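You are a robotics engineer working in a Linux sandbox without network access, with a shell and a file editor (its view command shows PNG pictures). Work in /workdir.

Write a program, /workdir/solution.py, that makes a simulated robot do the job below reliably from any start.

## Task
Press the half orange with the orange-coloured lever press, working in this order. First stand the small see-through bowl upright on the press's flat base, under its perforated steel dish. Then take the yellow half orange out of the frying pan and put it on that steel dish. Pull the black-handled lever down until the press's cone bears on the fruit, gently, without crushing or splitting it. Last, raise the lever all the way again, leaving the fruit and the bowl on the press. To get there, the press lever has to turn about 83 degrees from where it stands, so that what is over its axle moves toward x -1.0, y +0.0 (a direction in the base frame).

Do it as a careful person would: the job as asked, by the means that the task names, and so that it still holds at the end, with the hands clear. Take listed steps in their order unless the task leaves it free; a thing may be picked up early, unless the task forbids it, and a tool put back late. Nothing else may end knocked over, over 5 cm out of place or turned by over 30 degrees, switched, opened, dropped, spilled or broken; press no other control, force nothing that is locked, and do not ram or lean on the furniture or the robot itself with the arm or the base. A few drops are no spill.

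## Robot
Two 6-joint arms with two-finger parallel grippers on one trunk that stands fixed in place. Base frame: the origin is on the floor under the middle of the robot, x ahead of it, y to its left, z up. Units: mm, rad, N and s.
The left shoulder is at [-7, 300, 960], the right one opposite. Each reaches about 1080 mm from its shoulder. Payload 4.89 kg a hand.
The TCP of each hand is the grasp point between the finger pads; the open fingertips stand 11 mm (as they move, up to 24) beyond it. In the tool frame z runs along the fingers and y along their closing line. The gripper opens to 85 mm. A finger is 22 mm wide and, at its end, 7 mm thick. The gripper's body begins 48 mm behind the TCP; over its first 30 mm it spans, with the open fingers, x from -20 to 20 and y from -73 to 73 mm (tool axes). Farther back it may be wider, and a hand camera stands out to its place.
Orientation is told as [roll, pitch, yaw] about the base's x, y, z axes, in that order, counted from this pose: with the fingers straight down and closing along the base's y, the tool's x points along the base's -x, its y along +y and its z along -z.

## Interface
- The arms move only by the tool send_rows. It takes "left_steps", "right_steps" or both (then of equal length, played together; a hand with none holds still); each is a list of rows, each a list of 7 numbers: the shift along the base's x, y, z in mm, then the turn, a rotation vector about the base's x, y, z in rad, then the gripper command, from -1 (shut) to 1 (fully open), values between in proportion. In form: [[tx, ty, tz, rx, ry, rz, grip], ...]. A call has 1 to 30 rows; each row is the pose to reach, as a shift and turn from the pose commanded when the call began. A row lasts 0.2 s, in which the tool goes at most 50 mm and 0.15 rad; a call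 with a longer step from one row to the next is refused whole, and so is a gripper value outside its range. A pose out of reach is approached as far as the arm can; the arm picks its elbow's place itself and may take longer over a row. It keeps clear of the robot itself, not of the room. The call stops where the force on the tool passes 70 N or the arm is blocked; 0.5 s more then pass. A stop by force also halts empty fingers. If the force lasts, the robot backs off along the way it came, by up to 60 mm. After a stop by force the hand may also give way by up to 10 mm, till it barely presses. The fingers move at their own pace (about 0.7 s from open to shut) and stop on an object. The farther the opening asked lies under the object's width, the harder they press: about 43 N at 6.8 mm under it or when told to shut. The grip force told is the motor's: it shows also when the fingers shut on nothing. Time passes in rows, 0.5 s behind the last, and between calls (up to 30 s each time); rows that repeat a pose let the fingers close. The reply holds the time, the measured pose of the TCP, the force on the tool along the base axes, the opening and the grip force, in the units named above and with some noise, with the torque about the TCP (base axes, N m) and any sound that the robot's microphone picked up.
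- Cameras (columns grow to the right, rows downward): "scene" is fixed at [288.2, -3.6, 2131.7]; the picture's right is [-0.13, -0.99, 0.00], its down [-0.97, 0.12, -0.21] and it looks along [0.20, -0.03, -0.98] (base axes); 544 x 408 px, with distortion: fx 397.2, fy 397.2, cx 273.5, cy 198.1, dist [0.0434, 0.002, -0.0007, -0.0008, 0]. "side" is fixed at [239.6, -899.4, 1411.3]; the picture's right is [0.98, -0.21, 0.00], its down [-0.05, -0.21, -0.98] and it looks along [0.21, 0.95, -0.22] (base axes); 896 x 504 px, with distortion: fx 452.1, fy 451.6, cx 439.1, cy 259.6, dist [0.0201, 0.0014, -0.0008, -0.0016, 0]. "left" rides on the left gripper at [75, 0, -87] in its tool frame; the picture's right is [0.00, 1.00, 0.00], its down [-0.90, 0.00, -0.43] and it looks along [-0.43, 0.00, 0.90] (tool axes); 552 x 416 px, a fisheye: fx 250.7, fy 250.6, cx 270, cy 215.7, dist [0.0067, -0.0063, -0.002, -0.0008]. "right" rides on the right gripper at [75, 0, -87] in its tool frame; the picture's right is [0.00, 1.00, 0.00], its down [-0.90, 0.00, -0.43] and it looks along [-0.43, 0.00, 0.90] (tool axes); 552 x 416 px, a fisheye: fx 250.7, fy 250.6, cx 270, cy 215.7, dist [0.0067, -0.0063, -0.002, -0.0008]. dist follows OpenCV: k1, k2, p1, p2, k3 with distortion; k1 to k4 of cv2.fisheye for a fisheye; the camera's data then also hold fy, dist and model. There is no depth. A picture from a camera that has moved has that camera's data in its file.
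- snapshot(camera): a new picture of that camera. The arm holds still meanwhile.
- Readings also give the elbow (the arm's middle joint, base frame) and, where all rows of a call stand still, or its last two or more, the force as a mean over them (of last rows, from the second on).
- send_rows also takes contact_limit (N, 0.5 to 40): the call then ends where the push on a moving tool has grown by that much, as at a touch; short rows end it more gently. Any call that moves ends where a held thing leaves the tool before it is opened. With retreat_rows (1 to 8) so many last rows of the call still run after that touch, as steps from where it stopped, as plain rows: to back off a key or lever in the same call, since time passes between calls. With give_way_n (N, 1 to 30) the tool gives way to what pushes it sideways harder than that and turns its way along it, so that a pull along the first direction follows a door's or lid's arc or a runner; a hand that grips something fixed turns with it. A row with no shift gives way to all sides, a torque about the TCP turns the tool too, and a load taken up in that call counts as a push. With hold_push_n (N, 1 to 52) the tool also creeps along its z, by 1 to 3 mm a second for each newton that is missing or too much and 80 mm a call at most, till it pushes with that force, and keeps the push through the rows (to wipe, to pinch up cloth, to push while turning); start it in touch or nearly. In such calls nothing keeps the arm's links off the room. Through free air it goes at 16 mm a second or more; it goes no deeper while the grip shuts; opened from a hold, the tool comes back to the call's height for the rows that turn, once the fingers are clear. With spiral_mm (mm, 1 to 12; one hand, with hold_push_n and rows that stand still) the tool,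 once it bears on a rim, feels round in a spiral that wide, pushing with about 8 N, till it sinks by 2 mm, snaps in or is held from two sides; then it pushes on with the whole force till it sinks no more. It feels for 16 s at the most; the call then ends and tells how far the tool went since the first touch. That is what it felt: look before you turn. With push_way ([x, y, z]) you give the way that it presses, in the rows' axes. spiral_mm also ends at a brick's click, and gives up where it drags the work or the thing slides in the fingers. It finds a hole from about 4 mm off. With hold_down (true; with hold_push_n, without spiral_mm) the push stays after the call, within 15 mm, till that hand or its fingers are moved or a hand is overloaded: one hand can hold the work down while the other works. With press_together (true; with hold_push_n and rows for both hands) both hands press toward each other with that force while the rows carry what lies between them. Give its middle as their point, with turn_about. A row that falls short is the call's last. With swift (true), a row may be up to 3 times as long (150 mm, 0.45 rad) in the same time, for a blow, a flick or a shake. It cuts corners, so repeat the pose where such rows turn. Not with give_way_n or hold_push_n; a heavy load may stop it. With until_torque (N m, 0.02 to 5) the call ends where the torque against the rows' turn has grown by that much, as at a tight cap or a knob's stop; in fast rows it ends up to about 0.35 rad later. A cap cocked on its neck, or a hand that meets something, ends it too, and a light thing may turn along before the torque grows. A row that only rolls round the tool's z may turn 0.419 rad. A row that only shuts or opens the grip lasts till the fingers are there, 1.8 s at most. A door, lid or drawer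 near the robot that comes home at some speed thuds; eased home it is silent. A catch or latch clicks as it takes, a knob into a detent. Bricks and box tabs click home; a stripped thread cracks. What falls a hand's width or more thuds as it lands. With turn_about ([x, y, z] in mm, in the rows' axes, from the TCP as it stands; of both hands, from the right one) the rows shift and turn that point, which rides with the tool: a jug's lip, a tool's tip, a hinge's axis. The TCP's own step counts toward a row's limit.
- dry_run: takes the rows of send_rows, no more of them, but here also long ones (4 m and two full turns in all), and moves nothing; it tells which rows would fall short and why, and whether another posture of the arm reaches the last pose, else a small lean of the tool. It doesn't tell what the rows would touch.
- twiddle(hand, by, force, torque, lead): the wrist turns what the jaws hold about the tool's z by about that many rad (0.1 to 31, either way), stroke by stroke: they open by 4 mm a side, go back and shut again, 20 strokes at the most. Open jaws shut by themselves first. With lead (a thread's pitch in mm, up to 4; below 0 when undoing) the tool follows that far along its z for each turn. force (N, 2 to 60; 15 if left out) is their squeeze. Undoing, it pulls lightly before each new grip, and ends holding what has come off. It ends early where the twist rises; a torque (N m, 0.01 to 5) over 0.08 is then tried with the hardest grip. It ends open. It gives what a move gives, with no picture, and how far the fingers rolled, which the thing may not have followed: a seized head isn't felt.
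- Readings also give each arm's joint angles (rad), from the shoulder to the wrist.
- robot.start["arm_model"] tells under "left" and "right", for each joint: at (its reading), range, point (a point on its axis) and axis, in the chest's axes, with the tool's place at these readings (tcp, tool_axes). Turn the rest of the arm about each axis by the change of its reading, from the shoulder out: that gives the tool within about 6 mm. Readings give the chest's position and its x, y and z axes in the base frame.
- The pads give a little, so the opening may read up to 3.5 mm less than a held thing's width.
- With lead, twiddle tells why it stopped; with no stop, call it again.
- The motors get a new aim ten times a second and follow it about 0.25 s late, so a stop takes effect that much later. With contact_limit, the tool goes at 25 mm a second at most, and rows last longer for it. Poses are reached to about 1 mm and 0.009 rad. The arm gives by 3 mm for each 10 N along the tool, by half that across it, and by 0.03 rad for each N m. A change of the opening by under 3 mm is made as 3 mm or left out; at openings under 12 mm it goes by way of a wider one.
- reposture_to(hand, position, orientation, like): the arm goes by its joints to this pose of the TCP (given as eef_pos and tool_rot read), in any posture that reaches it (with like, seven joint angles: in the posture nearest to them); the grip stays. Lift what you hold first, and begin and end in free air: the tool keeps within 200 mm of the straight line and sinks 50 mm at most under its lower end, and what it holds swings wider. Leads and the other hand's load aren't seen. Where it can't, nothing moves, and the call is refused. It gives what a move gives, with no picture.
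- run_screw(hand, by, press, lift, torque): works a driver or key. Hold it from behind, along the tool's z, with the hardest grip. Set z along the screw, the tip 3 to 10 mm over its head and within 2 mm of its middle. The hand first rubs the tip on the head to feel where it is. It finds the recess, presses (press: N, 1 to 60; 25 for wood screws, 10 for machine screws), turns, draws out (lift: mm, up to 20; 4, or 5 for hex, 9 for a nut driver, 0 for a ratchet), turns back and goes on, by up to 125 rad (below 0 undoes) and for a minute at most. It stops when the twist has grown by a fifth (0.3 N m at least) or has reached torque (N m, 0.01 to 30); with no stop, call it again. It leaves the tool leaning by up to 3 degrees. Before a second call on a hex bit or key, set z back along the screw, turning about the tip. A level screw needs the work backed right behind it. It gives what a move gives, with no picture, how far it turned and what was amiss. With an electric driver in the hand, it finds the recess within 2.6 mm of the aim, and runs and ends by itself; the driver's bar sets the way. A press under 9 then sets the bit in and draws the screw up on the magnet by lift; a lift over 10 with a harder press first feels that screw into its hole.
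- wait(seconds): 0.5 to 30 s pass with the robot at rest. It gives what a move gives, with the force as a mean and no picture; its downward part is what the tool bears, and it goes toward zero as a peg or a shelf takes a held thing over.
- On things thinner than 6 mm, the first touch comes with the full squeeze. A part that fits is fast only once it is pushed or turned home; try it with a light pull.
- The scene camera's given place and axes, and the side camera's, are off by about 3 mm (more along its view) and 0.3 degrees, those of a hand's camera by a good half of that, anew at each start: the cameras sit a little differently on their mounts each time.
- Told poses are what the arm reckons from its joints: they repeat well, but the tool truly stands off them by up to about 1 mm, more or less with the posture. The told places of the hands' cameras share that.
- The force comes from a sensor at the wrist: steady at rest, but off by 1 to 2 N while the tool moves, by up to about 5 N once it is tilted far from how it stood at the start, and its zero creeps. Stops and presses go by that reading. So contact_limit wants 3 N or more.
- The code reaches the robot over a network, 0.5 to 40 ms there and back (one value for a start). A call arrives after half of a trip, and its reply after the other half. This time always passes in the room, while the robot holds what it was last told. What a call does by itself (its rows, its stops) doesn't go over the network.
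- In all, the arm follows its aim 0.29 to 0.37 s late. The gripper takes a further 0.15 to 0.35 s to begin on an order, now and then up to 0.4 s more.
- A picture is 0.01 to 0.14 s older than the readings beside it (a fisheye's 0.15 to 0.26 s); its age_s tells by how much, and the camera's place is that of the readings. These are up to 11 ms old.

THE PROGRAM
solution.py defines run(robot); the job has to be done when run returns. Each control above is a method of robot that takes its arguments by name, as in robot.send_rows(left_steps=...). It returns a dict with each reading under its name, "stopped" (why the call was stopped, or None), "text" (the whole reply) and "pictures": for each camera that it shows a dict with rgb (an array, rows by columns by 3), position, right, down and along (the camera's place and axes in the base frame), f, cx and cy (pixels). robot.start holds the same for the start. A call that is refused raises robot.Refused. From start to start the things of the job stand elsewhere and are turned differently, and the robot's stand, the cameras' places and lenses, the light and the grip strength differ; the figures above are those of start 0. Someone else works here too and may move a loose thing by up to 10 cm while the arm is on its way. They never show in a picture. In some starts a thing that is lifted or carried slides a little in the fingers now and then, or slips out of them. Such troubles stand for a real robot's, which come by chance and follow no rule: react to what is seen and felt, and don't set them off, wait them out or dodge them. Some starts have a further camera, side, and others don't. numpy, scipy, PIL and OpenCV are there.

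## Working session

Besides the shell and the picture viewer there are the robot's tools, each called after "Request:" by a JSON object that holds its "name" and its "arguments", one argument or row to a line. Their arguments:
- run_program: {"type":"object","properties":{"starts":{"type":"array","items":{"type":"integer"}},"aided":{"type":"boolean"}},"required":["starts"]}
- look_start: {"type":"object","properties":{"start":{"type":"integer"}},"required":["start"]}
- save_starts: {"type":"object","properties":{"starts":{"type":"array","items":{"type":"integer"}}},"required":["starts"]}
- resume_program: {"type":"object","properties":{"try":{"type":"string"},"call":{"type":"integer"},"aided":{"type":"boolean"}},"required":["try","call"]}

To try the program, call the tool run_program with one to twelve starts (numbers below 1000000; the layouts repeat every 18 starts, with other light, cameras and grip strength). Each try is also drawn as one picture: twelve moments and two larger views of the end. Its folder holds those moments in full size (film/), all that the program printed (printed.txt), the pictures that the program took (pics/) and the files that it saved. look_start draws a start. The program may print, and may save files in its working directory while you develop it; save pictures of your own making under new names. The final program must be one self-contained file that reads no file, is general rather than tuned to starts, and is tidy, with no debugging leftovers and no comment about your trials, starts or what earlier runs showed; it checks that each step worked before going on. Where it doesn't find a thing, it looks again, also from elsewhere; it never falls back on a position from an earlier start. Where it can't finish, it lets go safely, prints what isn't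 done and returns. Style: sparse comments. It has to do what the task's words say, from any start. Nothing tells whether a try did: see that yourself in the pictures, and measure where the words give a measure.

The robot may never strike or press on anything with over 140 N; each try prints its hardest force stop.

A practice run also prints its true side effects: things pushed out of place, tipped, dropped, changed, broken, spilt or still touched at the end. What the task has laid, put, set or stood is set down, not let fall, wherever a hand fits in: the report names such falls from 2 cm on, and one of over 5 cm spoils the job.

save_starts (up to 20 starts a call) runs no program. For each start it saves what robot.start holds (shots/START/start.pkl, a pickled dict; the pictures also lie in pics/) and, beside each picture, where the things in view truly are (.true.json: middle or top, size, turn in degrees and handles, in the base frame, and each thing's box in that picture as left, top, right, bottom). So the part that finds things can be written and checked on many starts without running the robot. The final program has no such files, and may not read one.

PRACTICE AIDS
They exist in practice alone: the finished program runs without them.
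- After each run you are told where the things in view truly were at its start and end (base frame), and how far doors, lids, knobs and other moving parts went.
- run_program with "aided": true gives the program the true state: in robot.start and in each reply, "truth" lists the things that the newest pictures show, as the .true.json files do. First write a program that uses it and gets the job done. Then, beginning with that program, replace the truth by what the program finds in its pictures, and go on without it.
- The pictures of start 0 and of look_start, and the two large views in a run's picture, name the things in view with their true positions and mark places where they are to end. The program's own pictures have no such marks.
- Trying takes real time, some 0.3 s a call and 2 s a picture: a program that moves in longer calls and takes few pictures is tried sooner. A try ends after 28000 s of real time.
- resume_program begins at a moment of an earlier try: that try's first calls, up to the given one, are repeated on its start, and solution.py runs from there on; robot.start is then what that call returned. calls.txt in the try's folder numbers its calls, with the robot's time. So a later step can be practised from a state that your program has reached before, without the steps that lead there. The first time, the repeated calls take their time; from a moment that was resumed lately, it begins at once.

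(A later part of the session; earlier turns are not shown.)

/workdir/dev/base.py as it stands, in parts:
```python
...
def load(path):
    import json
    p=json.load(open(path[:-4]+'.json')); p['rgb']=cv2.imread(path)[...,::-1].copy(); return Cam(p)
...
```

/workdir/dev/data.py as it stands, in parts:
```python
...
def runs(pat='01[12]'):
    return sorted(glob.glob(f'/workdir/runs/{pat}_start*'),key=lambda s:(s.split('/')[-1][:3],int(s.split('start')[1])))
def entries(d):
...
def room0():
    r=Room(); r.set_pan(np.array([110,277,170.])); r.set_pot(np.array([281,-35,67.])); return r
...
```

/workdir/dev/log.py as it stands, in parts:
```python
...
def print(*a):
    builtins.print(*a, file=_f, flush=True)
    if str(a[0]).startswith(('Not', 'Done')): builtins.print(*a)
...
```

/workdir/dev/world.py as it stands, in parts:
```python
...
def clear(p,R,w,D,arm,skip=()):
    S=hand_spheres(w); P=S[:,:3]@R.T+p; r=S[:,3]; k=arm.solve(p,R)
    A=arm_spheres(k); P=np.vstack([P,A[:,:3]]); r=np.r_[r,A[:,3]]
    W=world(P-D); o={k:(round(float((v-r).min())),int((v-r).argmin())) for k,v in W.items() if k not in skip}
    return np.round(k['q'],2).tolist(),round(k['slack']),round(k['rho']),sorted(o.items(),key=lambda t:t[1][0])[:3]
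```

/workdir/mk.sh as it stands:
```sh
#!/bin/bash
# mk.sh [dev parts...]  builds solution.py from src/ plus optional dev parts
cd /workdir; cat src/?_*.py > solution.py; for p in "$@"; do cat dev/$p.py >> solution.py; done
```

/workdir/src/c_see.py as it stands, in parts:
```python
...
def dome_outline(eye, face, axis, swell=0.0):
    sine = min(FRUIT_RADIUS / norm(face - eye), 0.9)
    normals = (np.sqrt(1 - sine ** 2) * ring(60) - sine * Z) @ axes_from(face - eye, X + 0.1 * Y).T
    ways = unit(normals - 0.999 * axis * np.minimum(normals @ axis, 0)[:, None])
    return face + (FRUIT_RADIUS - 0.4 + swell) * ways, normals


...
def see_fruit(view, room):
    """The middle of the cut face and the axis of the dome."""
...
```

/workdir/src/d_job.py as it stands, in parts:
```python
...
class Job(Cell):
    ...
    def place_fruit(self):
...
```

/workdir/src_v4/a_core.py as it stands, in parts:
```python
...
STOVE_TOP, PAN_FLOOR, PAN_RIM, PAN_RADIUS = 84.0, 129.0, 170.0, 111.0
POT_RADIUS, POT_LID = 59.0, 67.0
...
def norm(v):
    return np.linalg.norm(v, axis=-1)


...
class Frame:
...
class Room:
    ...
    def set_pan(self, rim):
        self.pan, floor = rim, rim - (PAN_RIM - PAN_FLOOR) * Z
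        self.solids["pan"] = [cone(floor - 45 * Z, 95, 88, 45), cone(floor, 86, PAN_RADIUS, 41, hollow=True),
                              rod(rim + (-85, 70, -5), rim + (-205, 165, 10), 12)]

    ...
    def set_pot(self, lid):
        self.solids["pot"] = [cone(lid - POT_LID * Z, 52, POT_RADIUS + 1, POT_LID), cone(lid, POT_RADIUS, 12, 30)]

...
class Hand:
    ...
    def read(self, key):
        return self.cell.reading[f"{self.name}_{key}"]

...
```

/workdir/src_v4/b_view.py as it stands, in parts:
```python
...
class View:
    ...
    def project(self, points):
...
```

Request:
{"name": "run_program", "arguments": {
  "starts": [69,70,71,72,73,74],
  "aided": true
}}

```text
start 69: the program ran to its end; ended at 149 s after 71 calls; force stops 0; side effects: none; picture: runs/070_start69/film.png
truly, at the start (base frame, mm): clear bowl middle [905.0, -72.0, 883.0], turned 0.0 degrees; press foot top [635.0, -160.0, 874.0], turned -90.0 degrees; orange half middle [750.0, 115.0, 1005.0], turned 0.0 degrees; press dish top [640.0, -160.0, 1032.0], turned -90.0 degrees; press lever middle [727.0, -160.0, 1221.0], turned to 95.0 degrees (shut 0.0, open 95.0)
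truly, at the end (base frame, mm): clear bowl middle [905.0, -72.0, 883.0], turned 0.0 degrees; press foot top [635.0, -160.0, 874.0], turned -90.0 degrees; orange half middle [642.0, -160.0, 1048.0], turned 78.0 degrees; press dish top [640.0, -160.0, 1032.0], turned -90.0 degrees; press lever middle [727.0, -160.0, 1221.0], turned to 95.0 degrees (shut 0.0, open 95.0); citrus press middle [655.0, -160.0, 976.0], turned -90.0 degrees; frying pan middle [695.0, 159.0, 1016.0], turned 141.0 degrees; right stove knob middle [575.0, 155.0, 911.0], turned to 0.0 degrees (shut 0.0, open 160.0); salt bowl lid middle [922.0, -195.0, 939.0], turned 0.0 degrees; salt bowl middle [922.0, -195.0, 891.0], turned 0.0 degrees
truly, parts that move: press lever turns from 0 (shut) to 95 (open) degrees: 95 at the start, 95 to 95 on the way, 95 at the end; right stove knob turns from 0 (shut) to 160 (open) degrees: 0 at the start, 0 to 0 on the way, 0 at the end; big red cooker switch turns from 0 (shut) to 22 (open) degrees: 0 at the start, 0 to 0 on the way, 0 at the end
dropped 86s (array([ 61., 291., 142.]), 180)
end 149s (array([  2.,   1., 185.]), 0)

start 70: the program ran to its end; ended at 129 s after 59 calls; force stops 0; side effects: none; picture: runs/070_start70/film.png
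truly, at the start (base frame, mm): clear bowl middle [905.0, -72.0, 883.0], turned 0.0 degrees; press foot top [635.0, -160.0, 874.0], turned -90.0 degrees; orange half middle [750.0, 115.0, 1005.0], turned 0.0 degrees; press dish top [640.0, -160.0, 1032.0], turned -90.0 degrees; press lever middle [727.0, -160.0, 1221.0], turned to 95.0 degrees (shut 0.0, open 95.0)
truly, at the end (base frame, mm): clear bowl middle [905.0, -72.0, 883.0], turned 0.0 degrees; press foot top [635.0, -160.0, 874.0], turned -90.0 degrees; orange half middle [644.0, -161.0, 1048.0], turned 40.0 degrees; press dish top [640.0, -160.0, 1032.0], turned -90.0 degrees; press lever middle [727.0, -160.0, 1221.0], turned to 95.0 degrees (shut 0.0, open 95.0); citrus press middle [655.0, -160.0, 976.0], turned -90.0 degrees; frying pan middle [695.0, 162.0, 1016.0], turned 142.0 degrees; salt bowl lid middle [922.0, -195.0, 939.0], turned 0.0 degrees; salt bowl middle [922.0, -195.0, 891.0], turned 0.0 degrees; ginger root middle [763.0, -289.0, 1574.0], turned 60.0 degrees; right stove knob middle [575.0, 155.0, 911.0], turned to 0.0 degrees (shut 0.0, open 160.0); steel plate middle [800.0, -300.0, 1570.0], turned 0.0 degrees
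truly, parts that move: press lever turns from 0 (shut) to 95 (open) degrees: 95 at the start, 95 to 95 on the way, 95 at the end; right stove knob turns from 0 (shut) to 160 (open) degrees: 0 at the start, 0 to 0 on the way, 0 at the end; big red cooker switch turns from 0 (shut) to 22 (open) degrees: 0 at the start, 0 to 0 on the way, 0 at the end
dropped 80s (array([ 62., 287., 142.]), 180)
end 128s (array([  4.,  -1., 185.]), 0)

start 71: the program ran to its end; ended at 127 s after 59 calls; force stops 0; side effects: none; picture: runs/070_start71/film.png
truly, at the start (base frame, mm): clear bowl middle [905.0, -72.0, 883.0], turned 0.0 degrees; press foot top [635.0, -160.0, 874.0], turned -90.0 degrees; orange half middle [750.0, 115.0, 1005.0], turned 0.0 degrees; press dish top [640.0, -160.0, 1032.0], turned -90.0 degrees; press lever middle [727.0, -160.0, 1221.0], turned to 95.0 degrees (shut 0.0, open 95.0)
truly, at the end (base frame, mm): clear bowl middle [905.0, -72.0, 883.0], turned 0.0 degrees; press foot top [635.0, -160.0, 874.0], turned -90.0 degrees; orange half middle [646.0, -164.0, 1048.0], turned 25.0 degrees; press dish top [640.0, -160.0, 1032.0], turned -90.0 degrees; press lever middle [727.0, -160.0, 1221.0], turned to 95.0 degrees (shut 0.0, open 95.0); citrus press middle [655.0, -160.0, 976.0], turned -90.0 degrees; frying pan middle [693.0, 161.0, 1016.0], turned 142.0 degrees; salt bowl lid middle [922.0, -195.0, 939.0], turned 0.0 degrees; salt bowl middle [922.0, -195.0, 891.0], turned 0.0 degrees; ginger root middle [763.0, -289.0, 1574.0], turned 60.0 degrees; right stove knob middle [575.0, 155.0, 911.0], turned to 0.0 degrees (shut 0.0, open 160.0); steel plate middle [800.0, -300.0, 1570.0], turned 0.0 degrees
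truly, parts that move: press lever turns from 0 (shut) to 95 (open) degrees: 95 at the start, 95 to 95 on the way, 95 at the end; right stove knob turns from 0 (shut) to 160 (open) degrees: 0 at the start, 0 to 0 on the way, 0 at the end; big red cooker switch turns from 0 (shut) to 22 (open) degrees: 0 at the start, 0 to 0 on the way, 0 at the end
dropped 83s (array([ 53., 285., 144.]), 180)
end 127s (array([  5.,  -4., 187.]), 0)

start 72: the program ran to its end; ended at 132 s after 60 calls; force stops 0; side effects: orange half was let fall 2 cm into its place; picture: runs/070_start72/film.png
truly, at the start (base frame, mm): clear bowl middle [787.0, -49.0, 883.0], turned 98.0 degrees; press foot top [535.0, -160.0, 874.0], turned -90.0 degrees; orange half middle [650.0, 115.0, 1005.0], turned 0.0 degrees; press dish top [540.0, -160.0, 1032.0], turned -90.0 degrees; press lever middle [627.0, -160.0, 1221.0], turned to 95.0 degrees (shut 0.0, open 95.0); ginger root middle [663.0, -289.0, 1574.0], turned 60.0 degrees; steel plate middle [700.0, -300.0, 1570.0], turned 0.0 degrees; yellow-rimmed sieve middle [700.0, -334.0, 1610.0], turned -90.0 degrees
truly, at the end (base frame, mm): clear bowl middle [787.0, -49.0, 883.0], turned 98.0 degrees; press foot top [535.0, -160.0, 874.0], turned -90.0 degrees; orange half middle [537.0, -164.0, 1048.0], turned -2.0 degrees; press dish top [540.0, -160.0, 1032.0], turned -90.0 degrees; press lever middle [627.0, -160.0, 1221.0], turned to 95.0 degrees (shut 0.0, open 95.0); citrus press middle [555.0, -160.0, 976.0], turned -90.0 degrees; salt bowl lid middle [822.0, -195.0, 939.0], turned 0.0 degrees; frying pan middle [596.0, 160.0, 1016.0], turned 141.0 degrees; salt bowl middle [822.0, -195.0, 891.0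], turned 0.0 degrees; ginger root middle [663.0, -289.0, 1574.0], turned 60.0 degrees; steel plate middle [700.0, -300.0, 1570.0], turned 0.0 degrees
truly, parts that move: press lever turns from 0 (shut) to 95 (open) degrees: 95 at the start, 95 to 95 on the way, 95 at the end; right stove knob turns from 0 (shut) to 160 (open) degrees: 0 at the start, 0 to 0 on the way, 0 at the end; big red cooker switch turns from 0 (shut) to 22 (open) degrees: 0 at the start, 0 to 0 on the way, 0 at the end
dropped 85s (array([ 55., 292., 141.]), 180)
end 132s (array([ -3.,  -1., 184.]), 0)

start 73: the program ran to its end; ended at 148 s after 71 calls; force stops 0; side effects: none; picture: runs/070_start73/film.png
truly, at the start (base frame, mm): clear bowl middle [823.0, -5.0, 883.0], turned -175.0 degrees; press foot top [585.0, -110.0, 874.0], turned -90.0 degrees; orange half middle [700.0, 165.0, 1005.0], turned 0.0 degrees; press dish top [590.0, -110.0, 1032.0], turned -90.0 degrees; press lever middle [677.0, -110.0, 1221.0], turned to 95.0 degrees (shut 0.0, open 95.0); ginger root middle [713.0, -239.0, 1574.0], turned 60.0 degrees; steel plate middle [750.0, -250.0, 1570.0], turned 0.0 degrees; yellow-rimmed sieve middle [750.0, -284.0, 1610.0], turned -90.0 degrees
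truly, at the end (base frame, mm): clear bowl middle [823.0, -5.0, 883.0], turned -175.0 degrees; press foot top [585.0, -110.0, 874.0], turned -90.0 degrees; orange half middle [593.0, -108.0, 1048.0], turned 18.0 degrees; press dish top [590.0, -110.0, 1032.0], turned -90.0 degrees; press lever middle [677.0, -110.0, 1221.0], turned to 95.0 degrees (shut 0.0, open 95.0); citrus press middle [605.0, -110.0, 976.0], turned -90.0 degrees; salt bowl lid middle [872.0, -145.0, 939.0], turned 0.0 degrees; frying pan middle [640.0, 215.0, 1016.0], turned 142.0 degrees; salt bowl middle [872.0, -145.0, 891.0], turned 0.0 degrees; right stove knob middle [525.0, 205.0, 911.0], turned to 0.0 degrees (shut 0.0, open 160.0); ginger root middle [713.0, -239.0, 1574.0], turned 60.0 degrees
truly, parts that move: press lever turns from 0 (shut) to 95 (open) degrees: 95 at the start, 95 to 95 on the way, 95 at the end; right stove knob turns from 0 (shut) to 160 (open) degrees: 0 at the start, 0 to 0 on the way, 0 at the end
dropped 83s (array([ 50., 286., 148.]), 180)
end 148s (array([  3.,   0., 191.]), 0)

start 74: the program ran to its end; ended at 128 s after 57 calls; force stops 0; side effects: none; picture: runs/070_start74/film.png
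truly, at the start (base frame, mm): clear bowl middle [827.0, -51.0, 884.0], turned 12.0 degrees; press foot top [585.0, -160.0, 874.0], turned -90.0 degrees; orange half middle [700.0, 115.0, 1005.0], turned 0.0 degrees; press dish top [590.0, -160.0, 1032.0], turned -90.0 degrees; press lever middle [677.0, -160.0, 1221.0], turned to 95.0 degrees (shut 0.0, open 95.0); ginger root middle [713.0, -289.0, 1574.0], turned 60.0 degrees; steel plate middle [750.0, -300.0, 1570.0], turned 0.0 degrees
truly, at the end (base frame, mm): clear bowl middle [827.0, -51.0, 884.0], turned 12.0 degrees; press foot top [585.0, -160.0, 874.0], turned -90.0 degrees; orange half middle [592.0, -159.0, 1048.0], turned 36.0 degrees; press dish top [590.0, -160.0, 1032.0], turned -90.0 degrees; press lever middle [677.0, -160.0, 1221.0], turned to 95.0 degrees (shut 0.0, open 95.0); citrus press middle [605.0, -160.0, 976.0], turned -90.0 degrees; frying pan middle [645.0, 162.0, 1016.0], turned 141.0 degrees; right stove knob middle [525.0, 155.0, 911.0], turned to 0.0 degrees (shut 0.0, open 160.0); salt bowl lid middle [872.0, -195.0, 939.0], turned 0.0 degrees; salt bowl middle [872.0, -195.0, 891.0], turned 0.0 degrees
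truly, parts that move: press lever turns from 0 (shut) to 95 (open) degrees: 95 at the start, 95 to 95 on the way, 95 at the end; right stove knob turns from 0 (shut) to 160 (open) degrees: 0 at the start, 0 to 0 on the way, 0 at the end; big red cooker switch turns from 0 (shut) to 22 (open) degrees: 0 at the start, 0 to 0 on the way, 0 at the end
dropped 81s (array([ 59., 292., 146.]), 180)
end 128s (array([  2.,   2., 189.]), 0)
```

```bash
cd /workdir && awk '$2>70 && $2<90' runs/069_start69/calls.txt; cat > dev/e13.py <<'E'


# ---- resume overlay: fruit step from a replayed state
def run(robot):
    first = pickle.load(open('/workdir/shots/15/start.pkl', 'rb'))
    for k in ('arm_model', 'chest position'):
        robot.start.setdefault(k, first[k])
    job = Job(robot)
    job.frame = Frame((640.0, -160.0, 860.0), 0.0)
    job.room.set_pot(np.array([282.0, -35.0, POT_LID]))
    job.room.set_pan(np.array([110.0, 275.0, PAN_RIM]))
    try:
        job.place_fruit()
        print("Done", job.fruit, job.dome)
    except Unfinished as e:
        print("Not done", e)
E
./mk.sh log e13
```

```text
30 71.1 s send_rows
31 72.8 s send_rows
32 75.3 s wait
33 78.0 s send_rows
34 80.7 s send_rows
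35 80.7 s snapshot
36 83.2 s send_rows
37 83.3 s snapshot
38 86.0 s send_rows
39 86.0 s snapshot
40 86.1 s snapshot
41 88.8 s send_rows
42 88.8 s snapshot
```

Request:
{"name": "resume_program", "arguments": {
  "try": "069_start69",
  "call": 38,
  "aided": true
}}

```text
start 69: the program ran to its end; ended at 131 s after 21 calls; force stops 0; side effects: none; picture: runs/071_start69/film.png
truly, at the start (base frame, mm): clear bowl middle [905.0, -72.0, 883.0], turned 0.0 degrees; press foot top [635.0, -160.0, 874.0], turned -90.0 degrees; orange half middle [750.0, 115.0, 1005.0], turned 0.0 degrees; press dish top [640.0, -160.0, 1032.0], turned -90.0 degrees; press lever middle [727.0, -160.0, 1221.0], turned to 95.0 degrees (shut 0.0, open 95.0)
truly, at the end (base frame, mm): clear bowl middle [905.0, -72.0, 883.0], turned 0.0 degrees; press foot top [635.0, -160.0, 874.0], turned -90.0 degrees; orange half middle [647.0, -164.0, 1048.0], turned -31.0 degrees; press dish top [640.0, -160.0, 1032.0], turned -90.0 degrees; press lever middle [727.0, -160.0, 1221.0], turned to 95.0 degrees (shut 0.0, open 95.0); citrus press middle [655.0, -160.0, 976.0], turned -90.0 degrees; frying pan middle [697.0, 162.0, 1016.0], turned 142.0 degrees; salt bowl lid middle [922.0, -195.0, 939.0], turned 0.0 degrees; salt bowl middle [922.0, -195.0, 891.0], turned 0.0 degrees; ginger root middle [763.0, -289.0, 1574.0], turned 60.0 degrees; right stove knob middle [575.0, 155.0, 911.0], turned to 0.0 degrees (shut 0.0, open 160.0); steel plate middle [800.0, -300.0, 1570.0], turned 0.0 degrees
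truly, parts that move: press lever turns from 0 (shut) to 95 (open) degrees: 95 at the start, 95 to 95 on the way, 95 at the end; right stove knob turns from 0 (shut) to 160 (open) degrees: 0 at the start, 0 to 0 on the way, 0 at the end; big red cooker switch turns from 0 (shut) to 22 (open) degrees: 0 at the start, 0 to 0 on the way, 0 at the end
Done [ -3.4  -0.3 172. ] [0. 0. 1.]
```

```bash
cd /workdir && grep -E "SNAP|SEE (up|fruit)" runs/071_start69/log.txt | cut -c1-150; ./mk.sh && awk 'length>120' solution.py; python -c "import solution" && python -m pyflakes solution.py 2>&1 | head; diff sol_v4.py solution.py; grep -nE "open\(|pickle|truth|print" solution.py; cp solution.py sol_v5.py; rm -rf src_v5; cp -r src src_v5
```

```text
  SNAP 0 left find_fruit clear  [265.  88.  23.] t0 orange [ 53. 291. 147.] t150 95.0
  SEE upturned_fruit (array([ 45.3, 292.3, 162. ]), array([ 0.5, -0.1, -0.9])) 0.3s
  SNAP 1 left reach_fruit clear  [265.  88.  23.] t0 orange [ 53. 291. 147.] t150 95.0
  SEE upturned_fruit (array([ 50. , 289.8, 162. ]), array([-0.3,  0.2, -0.9])) 0.4s
  SNAP 2 left find_fruit clear  [265.  88.  23.] t0 orange [  7.  -4. 188.] t0 95.0
  SEE upturned_fruit None 0.1s
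  SEE fruit (array([ -3.4,  -0.3, 172. ]), array([0., 0., 1.])) 0.4s
python3.13: No module named pyflakes
654c654,656
<     return np.r_[place[:2], floor + FRUIT_HEIGHT], -Z, 1.2 * np.sin(place[2])
---
>     """The same on its dome; two further values, if given, tilt it."""
>     tilt = np.pad(place[3:], (0, 6 - len(place))) / FRUIT_RADIUS
>     return np.r_[place[:2], floor + FRUIT_HEIGHT], -turn(tilt)[:, 2], 1.2 * np.sin(place[2])
687,690c689,694
<             place, share = fit_outline([view], [image], lambda x, eye: dome_outline(eye, *upturned(x, floor)),
<                                        np.r_[middle[:2], 0], (12, 5, 2))
<             if share > most:
<                 best, most = upturned(place, floor)[:2], share
---
>             for tilt, doubt in [([], 0.0)] + [(16 * way[:2], 0.06) for way in ring(4) if floor == PAN_FLOOR]:
>                 place, share = fit_outline([view], [image], lambda x, eye: dome_outline(eye, *upturned(x, floor)),
>                                            np.r_[middle[:2], 0, tilt], (12, 5, 2))
>                 face, axis = upturned(place, floor)[:2]
>                 if share - doubt > most and axis[2] < -0.6 and (face - view.eye) @ axis > 0:
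>                     best, most = (face, axis), share - doubt
980c984
<     def slanting_grip(self, face, slants):
---
>     def slanting_grip(self, face, slants, down=-Z):
983c987,988
<         grips = backed((face, turn(azimuth[:, None] * Z) @ turn(slant[:, None] * Y) @ FINGERS_DOWN), 6)
---
>         axes = turn(-azimuth[:, None] * down) @ axes_from(down, -X) @ turn(slant[:, None] * Y)
>         grips = backed((face, axes), 6)
1035c1040
<         grip = self.slanting_grip(self.fruit, range(30, 56, 5))
---
>         grip = self.slanting_grip(self.fruit, range(30, 56, 5), self.dome)
1215:        print(f"Not done: {'; '.join(job.steps)} ({trouble})")
```

```bash
cd /workdir && cat > /tmp/t.py <<'E'
exec(open('/workdir/dev/data.py').read())
room=room0(); f0=fit_outline
def fit_outline(*a):
    r=f0(*a); print('   ',r[0],round(float(r[1]),2)); return r
l=entries('/workdir/runs/071_start69')[2]; v=l['view']; print(v.eye,l['fruit'])
r=see_fruit(v,room); print(r)
im=np.uint8(v.rgb*255).copy(); s=3; im=cv2.resize(im,None,fx=s,fy=s,interpolation=cv2.INTER_CUBIC)
for face,c in ((r[0],(255,0,0)),(l['fruit'],(0,0,255))):
    for u in v.project(dome_outline(v.eye,face,Z)[0]): cv2.circle(im,tuple(np.int32((u+.5)*s)),1,c,-1)
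u=np.int32(v.project(r[0])*s); cv2.imwrite('/workdir/v/a.jpg',im[max(u[1]-350,0):u[1]+350,max(u[0]-400,0):u[0]+400,::-1])
E
python /tmp/t.py
```

```text
[-99.   56.6 387.5] [  7.  -4. 172.]
    [-3.4 -0.3 14.1] 0.68
    [-10.3  -1.4   1.6] 0.52
    [-13.9  10.   19.  -30.5] 0.7
    [-13.9   8.7  21.7 -24.3] 0.65
    [-11.5  11.9  12.4 -41.4] 0.72
    [-15.4   1.   17.6  -1.6] 0.5
    [-16.    4.2 -23.5  16.9] 0.75
    [-21.8  -1.  -10.7  15.4] 0.55
    [-18.3   2.4 -36.2  -0. ] 0.75
    [-17.4  -0.2 -36.6 -18.9] 0.7
    [-17.1   4.  -25.   19.9] 0.73
    [-17.5   0.1 -36.3 -18. ] 0.7
    [-10.4  12.    5.6 -43.2] 0.68
    [-13.3  10.1  20.4 -29.4] 0.73
(array([ -3.4,  -0.3, 172. ]), array([0., 0., 1.]))
```

View /workdir/v/a.jpg

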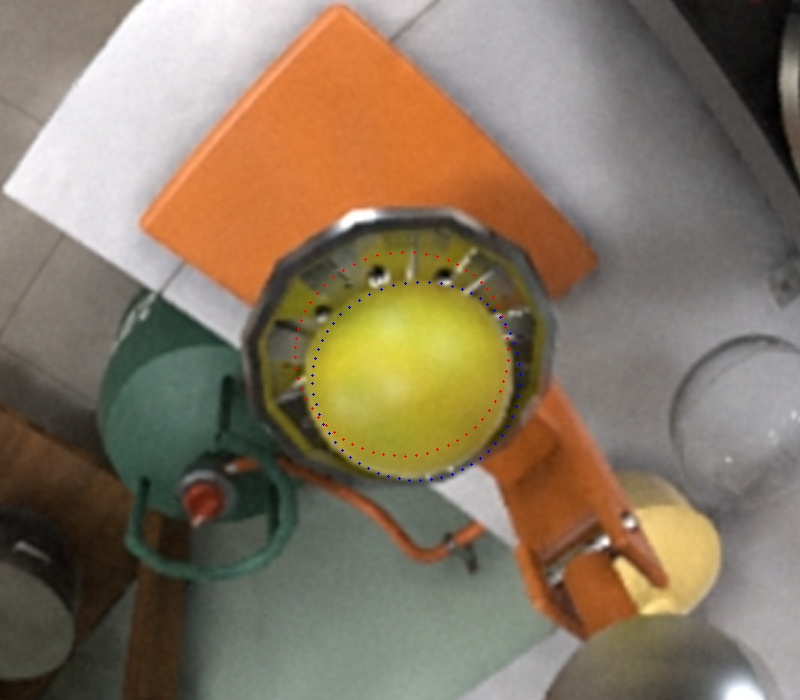

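```bash
cd /workdir && cat > dev/t_dish.py <<'E'
exec(open('/workdir/dev/data.py').read())
room=room0(); f0=fit_outline; sh=[]
def fit_outline(*a):
    r=f0(*a); sh.append(round(float(r[1]),2)); return r
errs=[]
for d in runs('02[24]')+runs('048')+runs('052')+runs('059')+runs('06[049]')+runs('07[01]'):
    if not os.path.exists(d+'/log.pkl'): continue
    try: E=entries(d)
    except Exception: continue
    for l in E:
        if l['who'] in ('find_fruit','reach_fruit','take_fruit') and l['fruit'] is not None and norm(l['fruit'][:2])<25 and l['ftilt']<5:
            sh.clear(); r=see_fruit(l['view'],room); e=99 if r is None else norm((r[0]-l['fruit'])[:2]); errs.append(e)
            if e>4 or r[1][2]<0.99: print(l['tag'],l['fruit'],r,sh[:3],max(sh))
print(len(errs),np.percentile(errs,[50,90,97,100]))
E
python dev/t_dish.py
```

```text
022_25:10 [  1.  -1. 172.] (array([ -3.3,  -1.4, 172. ]), array([0., 0., 1.])) [0.98] 0.98
022_25:14 [  0.  -1. 172.] (array([ -3. ,   1.9, 172. ]), array([0., 0., 1.])) [0.92] 0.92
022_28:8 [  0.   1. 172.] (array([ -0.9,   5.1, 172. ]), array([0., 0., 1.])) [0.97] 0.97
022_28:12 [ -2.   1. 172.] (array([ -0.6,   5.1, 172. ]), array([0., 0., 1.])) [0.98] 0.98
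024_31:8 [  1.  -3. 172.] (array([ -3.1,  -0.8, 172. ]), array([0., 0., 1.])) [1.0] 1.0
024_31:12 [ -1.  -3. 172.] (array([ -5.2,  -1.3, 172. ]), array([0., 0., 1.])) [0.97] 0.97
059_66:11 [ -1.   2. 172.] (array([ -5.2,   1.9, 172. ]), array([0., 0., 1.])) [0.98] 0.98Traceback (most recent call last):
  File "/workdir/dev/t_dish.py", line 13, in <module>
    if e>4 or r[1][2]<0.99: print(l['tag'],l['fruit'],r,sh[:3],max(sh))
                                                               ~~~^^^^
ValueError: max() iterable argument is empty
```

```bash
cd /workdir && sed -i 's/sh\[:3\],max(sh))/sh[:3],l["who"],l["view"].eye)/' dev/t_dish.py && python dev/t_dish.py | tail -12
```

```text
022_25:14 [  0.  -1. 172.] (array([ -3. ,   1.9, 172. ]), array([0., 0., 1.])) [0.92] find_fruit [ -4.8  70.9 407.7]
022_28:8 [  0.   1. 172.] (array([ -0.9,   5.1, 172. ]), array([0., 0., 1.])) [0.97] find_fruit [-41.   65.8 406.8]
022_28:12 [ -2.   1. 172.] (array([ -0.6,   5.1, 172. ]), array([0., 0., 1.])) [0.98] find_fruit [ 11.2  26.5 417.6]
024_31:8 [  1.  -3. 172.] (array([ -3.1,  -0.8, 172. ]), array([0., 0., 1.])) [1.0] find_fruit [-38.1  63.8 407.4]
024_31:12 [ -1.  -3. 172.] (array([ -5.2,  -1.3, 172. ]), array([0., 0., 1.])) [0.97] find_fruit [-39.7  61.5 406.9]
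059_66:11 [ -1.   2. 172.] (array([ -5.2,   1.9, 172. ]), array([0., 0., 1.])) [0.98] find_fruit [-105.8   62.6  387.5]
060_68:10 [  2.   0. 172.] None [] find_fruit [-137.7  -30.2  163.4]
060_68:11 [  2.   0. 172.] None [] find_fruit [-137.7  -30.2  163.4]
060_68:12 [  2.   0. 172.] None [] find_fruit [-135.7  -20.5  174.1]
060_68:13 [  2.   0. 172.] None [] find_fruit [-135.7  -20.5  174.1]
071_69:2 [  7.  -4. 172.] (array([ -3.4,  -0.3, 172. ]), array([0., 0., 1.])) [0.68, 0.52, 0.7] find_fruit [-99.   56.6 387.5]
105 [ 1.6  4.2 88.4 99. ]
```

```bash
cd /workdir && cmp solution.py sol_v5.py && tail -12 solution.py
```

```text
def run(robot):
    job = Job(robot)
    try:
        job.survey()
        for name, step in list(job.steps.items()):
            step()
            del job.steps[name]
    except (Unfinished, robot.Refused) as trouble:
        print(f"Not done: {'; '.join(job.steps)} ({trouble})")
    job.withdraw()
```

Request:
{"name": "run_program", "arguments": {
  "starts": [400,401,402,403,404,405,406,407,408,409,410,411]
}}

```text
start 400: the program ran to its end; ended at 264 s after 107 calls; force stops 0; side effects: none; picture: runs/072_start400/film.png
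truly, at the start (base frame, mm): clear bowl middle [775.0, -1.0, 883.0], turned 1.0 degrees; press foot top [485.0, -110.0, 874.0], turned -90.0 degrees; orange half middle [600.0, 165.0, 1005.0], turned 0.0 degrees; press dish top [490.0, -110.0, 1032.0], turned -90.0 degrees; press lever middle [577.0, -110.0, 1221.0], turned to 95.0 degrees (shut 0.0, open 95.0); steel plate middle [650.0, -250.0, 1570.0], turned 0.0 degrees; yellow-rimmed sieve middle [650.0, -284.0, 1610.0], turned -90.0 degrees
truly, at the end (base frame, mm): clear bowl middle [479.0, -109.0, 897.0], turned -36.0 degrees; press foot top [485.0, -110.0, 874.0], turned -90.0 degrees; orange half middle [494.0, -111.0, 1048.0], turned 33.0 degrees; press dish top [490.0, -110.0, 1032.0], turned -90.0 degrees; press lever middle [577.0, -110.0, 1221.0], turned to 95.0 degrees (shut 0.0, open 95.0); citrus press middle [505.0, -110.0, 976.0], turned -90.0 degrees; frying pan middle [545.0, 210.0, 1016.0], turned 141.0 degrees; right stove knob middle [425.0, 205.0, 911.0], turned to 0.0 degrees (shut 0.0, open 160.0); salt bowl lid middle [772.0, -145.0, 939.0], turned 0.0 degrees; salt bowl middle [772.0, -145.0, 891.0], turned 0.0 degrees
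truly, parts that move: press lever turns from 0 (shut) to 95 (open) degrees: 95 at the start, 10.1 to 95 on the way, 95 at the end; right stove knob turns from 0 (shut) to 160 (open) degrees: 0 at the start, 0 to 0 on the way, 0 at the end

start 401: the program ran to its end; ended at 222 s after 88 calls; force stops 0; side effects: none; picture: runs/072_start401/film.png
truly, at the start (base frame, mm): clear bowl middle [774.0, 1.0, 883.0], turned 102.0 degrees; press foot top [485.0, -110.0, 874.0], turned -90.0 degrees; orange half middle [600.0, 165.0, 1005.0], turned 0.0 degrees; press dish top [490.0, -110.0, 1032.0], turned -90.0 degrees; press lever middle [577.0, -110.0, 1221.0], turned to 95.0 degrees (shut 0.0, open 95.0); ginger root middle [613.0, -239.0, 1574.0], turned 60.0 degrees; steel plate middle [650.0, -250.0, 1570.0], turned 0.0 degrees; yellow-rimmed sieve middle [650.0, -284.0, 1610.0], turned -90.0 degrees
truly, at the end (base frame, mm): clear bowl middle [479.0, -109.0, 897.0], turned 61.0 degrees; press foot top [485.0, -110.0, 874.0], turned -90.0 degrees; orange half middle [488.0, -108.0, 1048.0], turned -40.0 degrees; press dish top [490.0, -110.0, 1032.0], turned -90.0 degrees; press lever middle [577.0, -110.0, 1221.0], turned to 95.0 degrees (shut 0.0, open 95.0); citrus press middle [505.0, -110.0, 976.0], turned -90.0 degrees; frying pan middle [545.0, 212.0, 1016.0], turned 141.0 degrees; right stove knob middle [425.0, 205.0, 911.0], turned to 0.0 degrees (shut 0.0, open 160.0); salt bowl lid middle [772.0, -145.0, 939.0], turned 0.0 degrees; salt bowl middle [772.0, -145.0, 891.0], turned 0.0 degrees
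truly, parts that move: press lever turns from 0 (shut) to 95 (open) degrees: 95 at the start, 9.4 to 95 on the way, 95 at the end; right stove knob turns from 0 (shut) to 160 (open) degrees: 0 at the start, 0 to 0 on the way, 0 at the end

start 402: the program ran to its end; ended at 220 s after 83 calls; force stops 0; side effects: none; picture: runs/072_start402/film.png
truly, at the start (base frame, mm): clear bowl middle [782.0, -1.0, 883.0], turned -175.0 degrees; press foot top [535.0, -110.0, 874.0], turned -90.0 degrees; orange half middle [650.0, 165.0, 1005.0], turned 0.0 degrees; press dish top [540.0, -110.0, 1032.0], turned -90.0 degrees; press lever middle [627.0, -110.0, 1221.0], turned to 95.0 degrees (shut 0.0, open 95.0); steel plate middle [700.0, -250.0, 1570.0], turned 0.0 degrees; yellow-rimmed sieve middle [700.0, -284.0, 1610.0], turned -90.0 degrees
truly, at the end (base frame, mm): clear bowl middle [529.0, -112.0, 897.0], turned 132.0 degrees; press foot top [535.0, -110.0, 874.0], turned -90.0 degrees; orange half middle [540.0, -108.0, 1048.0], turned -40.0 degrees; press dish top [540.0, -110.0, 1032.0], turned -90.0 degrees; press lever middle [627.0, -110.0, 1221.0], turned to 95.0 degrees (shut 0.0, open 95.0); citrus press middle [555.0, -110.0, 976.0], turned -90.0 degrees; frying pan middle [599.0, 210.0, 1016.0], turned 142.0 degrees; right stove knob middle [475.0, 205.0, 911.0], turned to 0.0 degrees (shut 0.0, open 160.0); salt bowl lid middle [822.0, -145.0, 939.0], turned 0.0 degrees; salt bowl middle [822.0, -145.0, 891.0], turned 0.0 degrees
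truly, parts that move: press lever turns from 0 (shut) to 95 (open) degrees: 95 at the start, 9.6 to 95 on the way, 95 at the end; right stove knob turns from 0 (shut) to 160 (open) degrees: 0 at the start, 0 to 0 on the way, 0 at the end

start 403: the program ran to its end; ended at 225 s after 87 calls; force stops 0; side effects: none; picture: runs/072_start403/film.png
truly, at the start (base frame, mm): clear bowl middle [771.0, -104.0, 883.0], turned 98.0 degrees; press foot top [535.0, -210.0, 874.0], turned -90.0 degrees; orange half middle [650.0, 65.0, 1005.0], turned 0.0 degrees; press dish top [540.0, -210.0, 1032.0], turned -90.0 degrees; press lever middle [627.0, -210.0, 1221.0], turned to 95.0 degrees (shut 0.0, open 95.0); glass pot lid middle [655.0, 492.0, 1123.0], turned 0.0 degrees; frying pan middle [592.0, 112.0, 1016.0], turned 141.0 degrees; black pot middle [655.0, 492.0, 1044.0], turned 55.0 degrees; right stove knob middle [475.0, 105.0, 911.0], turned to 0.0 degrees (shut 0.0, open 160.0); left stove knob middle [475.0, 540.0, 911.0], turned to 0.0 degrees (shut 0.0, open 160.0); big red cooker switch middle [874.0, 395.0, 1416.0], turned to 0.0 degrees (shut 0.0, open 22.0); steel plate middle [700.0, -350.0, 1570.0], turned 0.0 degrees; small red socket switch middle [874.0, 437.0, 1432.0], turned to 0.0 degrees (shut 0.0, open 22.0); yellow-rimmed sieve middle [700.0, -384.0, 1610.0], turned -90.0 degrees
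truly, at the end (base frame, mm): clear bowl middle [532.0, -209.0, 897.0], turned 61.0 degrees; press foot top [535.0, -210.0, 874.0], turned -90.0 degrees; orange half middle [537.0, -208.0, 1048.0], turned -40.0 degrees; press dish top [540.0, -210.0, 1032.0], turned -90.0 degrees; press lever middle [627.0, -210.0, 1221.0], turned to 95.0 degrees (shut 0.0, open 95.0); citrus press middle [555.0, -210.0, 976.0], turned -90.0 degrees; frying pan middle [595.0, 110.0, 1016.0], turned 142.0 degrees; right stove knob middle [475.0, 105.0, 911.0], turned to 0.0 degrees (shut 0.0, open 160.0); salt bowl lid middle [822.0, -245.0, 939.0], turned 0.0 degrees; salt bowl middle [822.0, -245.0, 891.0], turned 0.0 degrees
truly, parts that move: press lever turns from 0 (shut) to 95 (open) degrees: 95 at the start, 9.1 to 95 on the way, 95 at the end; right stove knob turns from 0 (shut) to 160 (open) degrees: 0 at the start, 0 to 0 on the way, 0 at the end; left stove knob turns from 0 (shut) to 160 (open) degrees: 0 at the start, 0 to 0 on the way, 0 at the end; big red cooker switch turns from 0 (shut) to 22 (open) degrees: 0 at the start, 0 to 0 on the way, 0 at the end; small red socket switch turns from 0 (shut) to 22 (open) degrees: 0 at the start, 0 to 0 on the way, 0 at the end

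start 404: the program ran to its end; ended at 227 s after 90 calls; force stops 0; side effects: none; picture: runs/072_start404/film.png
truly, at the start (base frame, mm): clear bowl middle [719.0, -5.0, 883.0], turned -7.0 degrees; press foot top [485.0, -110.0, 874.0], turned -90.0 degrees; orange half middle [600.0, 165.0, 1005.0], turned 0.0 degrees; press dish top [490.0, -110.0, 1032.0], turned -90.0 degrees; press lever middle [577.0, -110.0, 1221.0], turned to 95.0 degrees (shut 0.0, open 95.0); ginger root middle [613.0, -239.0, 1574.0], turned 60.0 degrees; steel plate middle [650.0, -250.0, 1570.0], turned 0.0 degrees; yellow-rimmed sieve middle [650.0, -284.0, 1610.0], turned -90.0 degrees
truly, at the end (base frame, mm): clear bowl middle [477.0, -108.0, 897.0], turned -59.0 degrees; press foot top [485.0, -110.0, 874.0], turned -90.0 degrees; orange half middle [486.0, -110.0, 1048.0], turned -40.0 degrees; press dish top [490.0, -110.0, 1032.0], turned -90.0 degrees; press lever middle [577.0, -110.0, 1221.0], turned to 95.0 degrees (shut 0.0, open 95.0); citrus press middle [505.0, -110.0, 976.0], turned -90.0 degrees; frying pan middle [544.0, 211.0, 1016.0], turned 141.0 degrees; right stove knob middle [425.0, 205.0, 911.0], turned to 0.0 degrees (shut 0.0, open 160.0); salt bowl lid middle [772.0, -145.0, 939.0], turned 0.0 degrees; salt bowl middle [772.0, -145.0, 891.0], turned 0.0 degrees
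truly, parts that move: press lever turns from 0 (shut) to 95 (open) degrees: 95 at the start, 9 to 95 on the way, 95 at the end; right stove knob turns from 0 (shut) to 160 (open) degrees: 0 at the start, 0 to 0 on the way, 0 at the end

start 405: the program ran to its end; ended at 309 s after 139 calls; force stops 0; side effects: orange half was let fall 2 cm into its place; picture: runs/072_start405/film.png
truly, at the start (base frame, mm): clear bowl middle [798.0, -55.0, 883.0], turned 83.0 degrees; press foot top [585.0, -160.0, 874.0], turned -90.0 degrees; orange half middle [700.0, 115.0, 1005.0], turned 0.0 degrees; press dish top [590.0, -160.0, 1032.0], turned -90.0 degrees; press lever middle [677.0, -160.0, 1221.0], turned to 95.0 degrees (shut 0.0, open 95.0)
truly, at the end (base frame, mm): clear bowl middle [576.0, -159.0, 897.0], turned 31.0 degrees; press foot top [585.0, -160.0, 874.0], turned -90.0 degrees; orange half middle [586.0, -161.0, 1048.0], turned 18.0 degrees; press dish top [590.0, -160.0, 1032.0], turned -90.0 degrees; press lever middle [677.0, -160.0, 1221.0], turned to 95.0 degrees (shut 0.0, open 95.0); citrus press middle [605.0, -160.0, 976.0], turned -90.0 degrees; frying pan middle [644.0, 164.0, 1016.0], turned 141.0 degrees; right stove knob middle [525.0, 155.0, 911.0], turned to 0.0 degrees (shut 0.0, open 160.0); salt bowl lid middle [872.0, -195.0, 939.0], turned 0.0 degrees; salt bowl middle [872.0, -195.0, 891.0], turned 0.0 degrees
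truly, parts that move: press lever turns from 0 (shut) to 95 (open) degrees: 95 at the start, 9.2 to 95 on the way, 95 at the end; right stove knob turns from 0 (shut) to 160 (open) degrees: 0 at the start, 0 to 0 on the way, 0 at the end; big red cooker switch turns from 0 (shut) to 22 (open) degrees: 0 at the start, 0 to 0 on the way, 0 at the end

start 406: the program ran to its end; ended at 220 s after 83 calls; force stops 0; side effects: none; picture: runs/072_start406/film.png
truly, at the start (base frame, mm): clear bowl middle [727.0, -53.0, 883.0], turned 163.0 degrees; press foot top [485.0, -160.0, 874.0], turned -90.0 degrees; orange half middle [600.0, 115.0, 1005.0], turned 0.0 degrees; press dish top [490.0, -160.0, 1032.0], turned -90.0 degrees; press lever middle [577.0, -160.0, 1221.0], turned to 95.0 degrees (shut 0.0, open 95.0); ginger root middle [613.0, -289.0, 1574.0], turned 60.0 degrees; steel plate middle [650.0, -300.0, 1570.0], turned 0.0 degrees; yellow-rimmed sieve middle [650.0, -334.0, 1610.0], turned -90.0 degrees
truly, at the end (base frame, mm): clear bowl middle [478.0, -157.0, 897.0], turned 113.0 degrees; press foot top [485.0, -160.0, 874.0], turned -90.0 degrees; orange half middle [487.0, -159.0, 1048.0], turned -40.0 degrees; press dish top [490.0, -160.0, 1032.0], turned -90.0 degrees; press lever middle [577.0, -160.0, 1221.0], turned to 95.0 degrees (shut 0.0, open 95.0); citrus press middle [505.0, -160.0, 976.0], turned -90.0 degrees; frying pan middle [547.0, 162.0, 1016.0], turned 141.0 degrees; right stove knob middle [425.0, 155.0, 911.0], turned to 0.0 degrees (shut 0.0, open 160.0); salt bowl lid middle [772.0, -195.0, 939.0], turned 0.0 degrees; salt bowl middle [772.0, -195.0, 891.0], turned 0.0 degrees
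truly, parts that move: press lever turns from 0 (shut) to 95 (open) degrees: 95 at the start, 9.1 to 95 on the way, 95 at the end; right stove knob turns from 0 (shut) to 160 (open) degrees: 0 at the start, 0 to 0 on the way, 0 at the end

start 407: the program ran to its end; ended at 225 s after 87 calls; force stops 0; side effects: none; picture: runs/072_start407/film.png
truly, at the start (base frame, mm): clear bowl middle [729.0, -63.0, 883.0], turned -179.0 degrees; press foot top [485.0, -160.0, 874.0], turned -90.0 degrees; orange half middle [600.0, 115.0, 1005.0], turned 0.0 degrees; press dish top [490.0, -160.0, 1032.0], turned -90.0 degrees; press lever middle [577.0, -160.0, 1221.0], turned to 95.0 degrees (shut 0.0, open 95.0); ginger root middle [613.0, -289.0, 1574.0], turned 60.0 degrees; steel plate middle [650.0, -300.0, 1570.0], turned 0.0 degrees; yellow-rimmed sieve middle [650.0, -334.0, 1610.0], turned -90.0 degrees
truly, at the end (base frame, mm): clear bowl middle [477.0, -157.0, 897.0], turned 140.0 degrees; press foot top [485.0, -160.0, 874.0], turned -90.0 degrees; orange half middle [483.0, -159.0, 1048.0], turned -40.0 degrees; press dish top [490.0, -160.0, 1032.0], turned -90.0 degrees; press lever middle [577.0, -160.0, 1221.0], turned to 95.0 degrees (shut 0.0, open 95.0); citrus press middle [505.0, -160.0, 976.0], turned -90.0 degrees; frying pan middle [544.0, 160.0, 1016.0], turned 141.0 degrees; right stove knob middle [425.0, 155.0, 911.0], turned to 0.0 degrees (shut 0.0, open 160.0); salt bowl lid middle [772.0, -195.0, 939.0], turned 0.0 degrees; salt bowl middle [772.0, -195.0, 891.0], turned 0.0 degrees
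truly, parts that move: press lever turns from 0 (shut) to 95 (open) degrees: 95 at the start, 8.6 to 95 on the way, 95 at the end; right stove knob turns from 0 (shut) to 160 (open) degrees: 0 at the start, 0 to 0 on the way, 0 at the end

start 408: the program ran to its end; ended at 218 s after 86 calls; force stops 0; side effects: none; picture: runs/072_start408/film.png
truly, at the start (base frame, mm): clear bowl middle [805.0, -122.0, 883.0], turned 0.0 degrees; press foot top [535.0, -210.0, 874.0], turned -90.0 degrees; orange half middle [650.0, 65.0, 1005.0], turned 0.0 degrees; press dish top [540.0, -210.0, 1032.0], turned -90.0 degrees; press lever middle [627.0, -210.0, 1221.0], turned to 95.0 degrees (shut 0.0, open 95.0); glass pot lid middle [655.0, 492.0, 1123.0], turned 0.0 degrees; frying pan middle [592.0, 112.0, 1016.0], turned 141.0 degrees; black pot middle [655.0, 492.0, 1044.0], turned 55.0 degrees; ginger root middle [663.0, -339.0, 1574.0], turned 60.0 degrees; right stove knob middle [475.0, 105.0, 911.0], turned to 0.0 degrees (shut 0.0, open 160.0); steel plate middle [700.0, -350.0, 1570.0], turned 0.0 degrees; yellow-rimmed sieve middle [700.0, -384.0, 1610.0], turned -90.0 degrees; left stove knob middle [475.0, 540.0, 911.0], turned to 0.0 degrees (shut 0.0, open 160.0); big red cooker switch middle [874.0, 395.0, 1416.0], turned to 0.0 degrees (shut 0.0, open 22.0); small red socket switch middle [874.0, 437.0, 1432.0], turned to 0.0 degrees (shut 0.0, open 22.0)
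truly, at the end (base frame, mm): clear bowl middle [529.0, -210.0, 897.0], turned -32.0 degrees; press foot top [535.0, -210.0, 874.0], turned -90.0 degrees; orange half middle [535.0, -210.0, 1048.0], turned -40.0 degrees; press dish top [540.0, -210.0, 1032.0], turned -90.0 degrees; press lever middle [627.0, -210.0, 1221.0], turned to 95.0 degrees (shut 0.0, open 95.0); citrus press middle [555.0, -210.0, 976.0], turned -90.0 degrees; frying pan middle [595.0, 112.0, 1016.0], turned 141.0 degrees; right stove knob middle [475.0, 105.0, 911.0], turned to 0.0 degrees (shut 0.0, open 160.0); salt bowl lid middle [822.0, -245.0, 939.0], turned 0.0 degrees; salt bowl middle [822.0, -245.0, 891.0], turned 0.0 degrees
truly, parts that move: press lever turns from 0 (shut) to 95 (open) degrees: 95 at the start, 8.9 to 95 on the way, 95 at the end; right stove knob turns from 0 (shut) to 160 (open) degrees: 0 at the start, 0 to 0 on the way, 0 at the end; left stove knob turns from 0 (shut) to 160 (open) degrees: 0 at the start, 0 to 0 on the way, 0 at the end; big red cooker switch turns from 0 (shut) to 22 (open) degrees: 0 at the start, 0 to 0 on the way, 0 at the end; small red socket switch turns from 0 (shut) to 22 (open) degrees: 0 at the start, 0 to 0 on the way, 0 at the end

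start 409: the program ran to its end; ended at 253 s after 104 calls; force stops 0; side effects: none; picture: runs/072_start409/film.png
truly, at the start (base frame, mm): clear bowl middle [855.0, -72.0, 883.0], turned 0.0 degrees; press foot top [585.0, -160.0, 874.0], turned -90.0 degrees; orange half middle [700.0, 115.0, 1005.0], turned 0.0 degrees; press dish top [590.0, -160.0, 1032.0], turned -90.0 degrees; press lever middle [677.0, -160.0, 1221.0], turned to 95.0 degrees (shut 0.0, open 95.0); ginger root middle [713.0, -289.0, 1574.0], turned 60.0 degrees
truly, at the end (base frame, mm): clear bowl middle [578.0, -161.0, 897.0], turned -35.0 degrees; press foot top [585.0, -160.0, 874.0], turned -90.0 degrees; orange half middle [587.0, -160.0, 1048.0], turned -42.0 degrees; press dish top [590.0, -160.0, 1032.0], turned -90.0 degrees; press lever middle [677.0, -160.0, 1221.0], turned to 95.0 degrees (shut 0.0, open 95.0); citrus press middle [605.0, -160.0, 976.0], turned -90.0 degrees; frying pan middle [650.0, 160.0, 1016.0], turned 141.0 degrees; right stove knob middle [525.0, 155.0, 911.0], turned to 0.0 degrees (shut 0.0, open 160.0); salt bowl lid middle [872.0, -195.0, 939.0], turned 0.0 degrees; salt bowl middle [872.0, -195.0, 891.0], turned 0.0 degrees
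truly, parts that move: press lever turns from 0 (shut) to 95 (open) degrees: 95 at the start, 9.1 to 95 on the way, 95 at the end; right stove knob turns from 0 (shut) to 160 (open) degrees: 0 at the start, 0 to 0 on the way, 0 at the end; big red cooker switch turns from 0 (shut) to 22 (open) degrees: 0 at the start, 0 to 0 on the way, 0 at the end

start 410: the program ran to its end; ended at 224 s after 92 calls; force stops 0; side effects: none; picture: runs/072_start410/film.png
truly, at the start (base frame, mm): clear bowl middle [805.0, -72.0, 883.0], turned 0.0 degrees; press foot top [535.0, -160.0, 874.0], turned -90.0 degrees; orange half middle [650.0, 115.0, 1005.0], turned 0.0 degrees; press dish top [540.0, -160.0, 1032.0], turned -90.0 degrees; press lever middle [627.0, -160.0, 1221.0], turned to 95.0 degrees (shut 0.0, open 95.0); ginger root middle [663.0, -289.0, 1574.0], turned 60.0 degrees; steel plate middle [700.0, -300.0, 1570.0], turned 0.0 degrees; yellow-rimmed sieve middle [700.0, -334.0, 1610.0], turned -90.0 degrees
truly, at the end (base frame, mm): clear bowl middle [527.0, -163.0, 897.0], turned -33.0 degrees; press foot top [535.0, -160.0, 874.0], turned -90.0 degrees; orange half middle [537.0, -160.0, 1048.0], turned -40.0 degrees; press dish top [540.0, -160.0, 1032.0], turned -90.0 degrees; press lever middle [627.0, -160.0, 1221.0], turned to 95.0 degrees (shut 0.0, open 95.0); citrus press middle [555.0, -160.0, 976.0], turned -90.0 degrees; frying pan middle [594.0, 163.0, 1016.0], turned 141.0 degrees; right stove knob middle [475.0, 155.0, 911.0], turned to 0.0 degrees (shut 0.0, open 160.0); salt bowl lid middle [822.0, -195.0, 939.0], turned 0.0 degrees; salt bowl middle [822.0, -195.0, 891.0], turned 0.0 degrees
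truly, parts that move: press lever turns from 0 (shut) to 95 (open) degrees: 95 at the start, 9 to 95 on the way, 95 at the end; right stove knob turns from 0 (shut) to 160 (open) degrees: 0 at the start, 0 to 0 on the way, 0 at the end

start 411: the program ran to its end; ended at 221 s after 86 calls; force stops 0; side effects: none; picture: runs/072_start411/film.png
truly, at the start (base frame, mm): clear bowl middle [905.0, -72.0, 883.0], turned 0.0 degrees; press foot top [635.0, -160.0, 874.0], turned -90.0 degrees; orange half middle [750.0, 115.0, 1005.0], turned 0.0 degrees; press dish top [640.0, -160.0, 1032.0], turned -90.0 degrees; press lever middle [727.0, -160.0, 1221.0], turned to 95.0 degrees (shut 0.0, open 95.0)
truly, at the end (base frame, mm): clear bowl middle [631.0, -160.0, 897.0], turned -29.0 degrees; press foot top [635.0, -160.0, 874.0], turned -90.0 degrees; orange half middle [637.0, -164.0, 1048.0], turned 41.0 degrees; press dish top [640.0, -160.0, 1032.0], turned -90.0 degrees; press lever middle [727.0, -160.0, 1221.0], turned to 95.0 degrees (shut 0.0, open 95.0); citrus press middle [655.0, -160.0, 976.0], turned -90.0 degrees; frying pan middle [695.0, 161.0, 1016.0], turned 141.0 degrees; right stove knob middle [575.0, 155.0, 911.0], turned to 0.0 degrees (shut 0.0, open 160.0); salt bowl lid middle [922.0, -195.0, 939.0], turned 0.0 degrees; salt bowl middle [922.0, -195.0, 891.0], turned 0.0 degrees
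truly, parts that move: press lever turns from 0 (shut) to 95 (open) degrees: 95 at the start, 9.1 to 95 on the way, 95 at the end; right stove knob turns from 0 (shut) to 160 (open) degrees: 0 at the start, 0 to 0 on the way, 0 at the end
```

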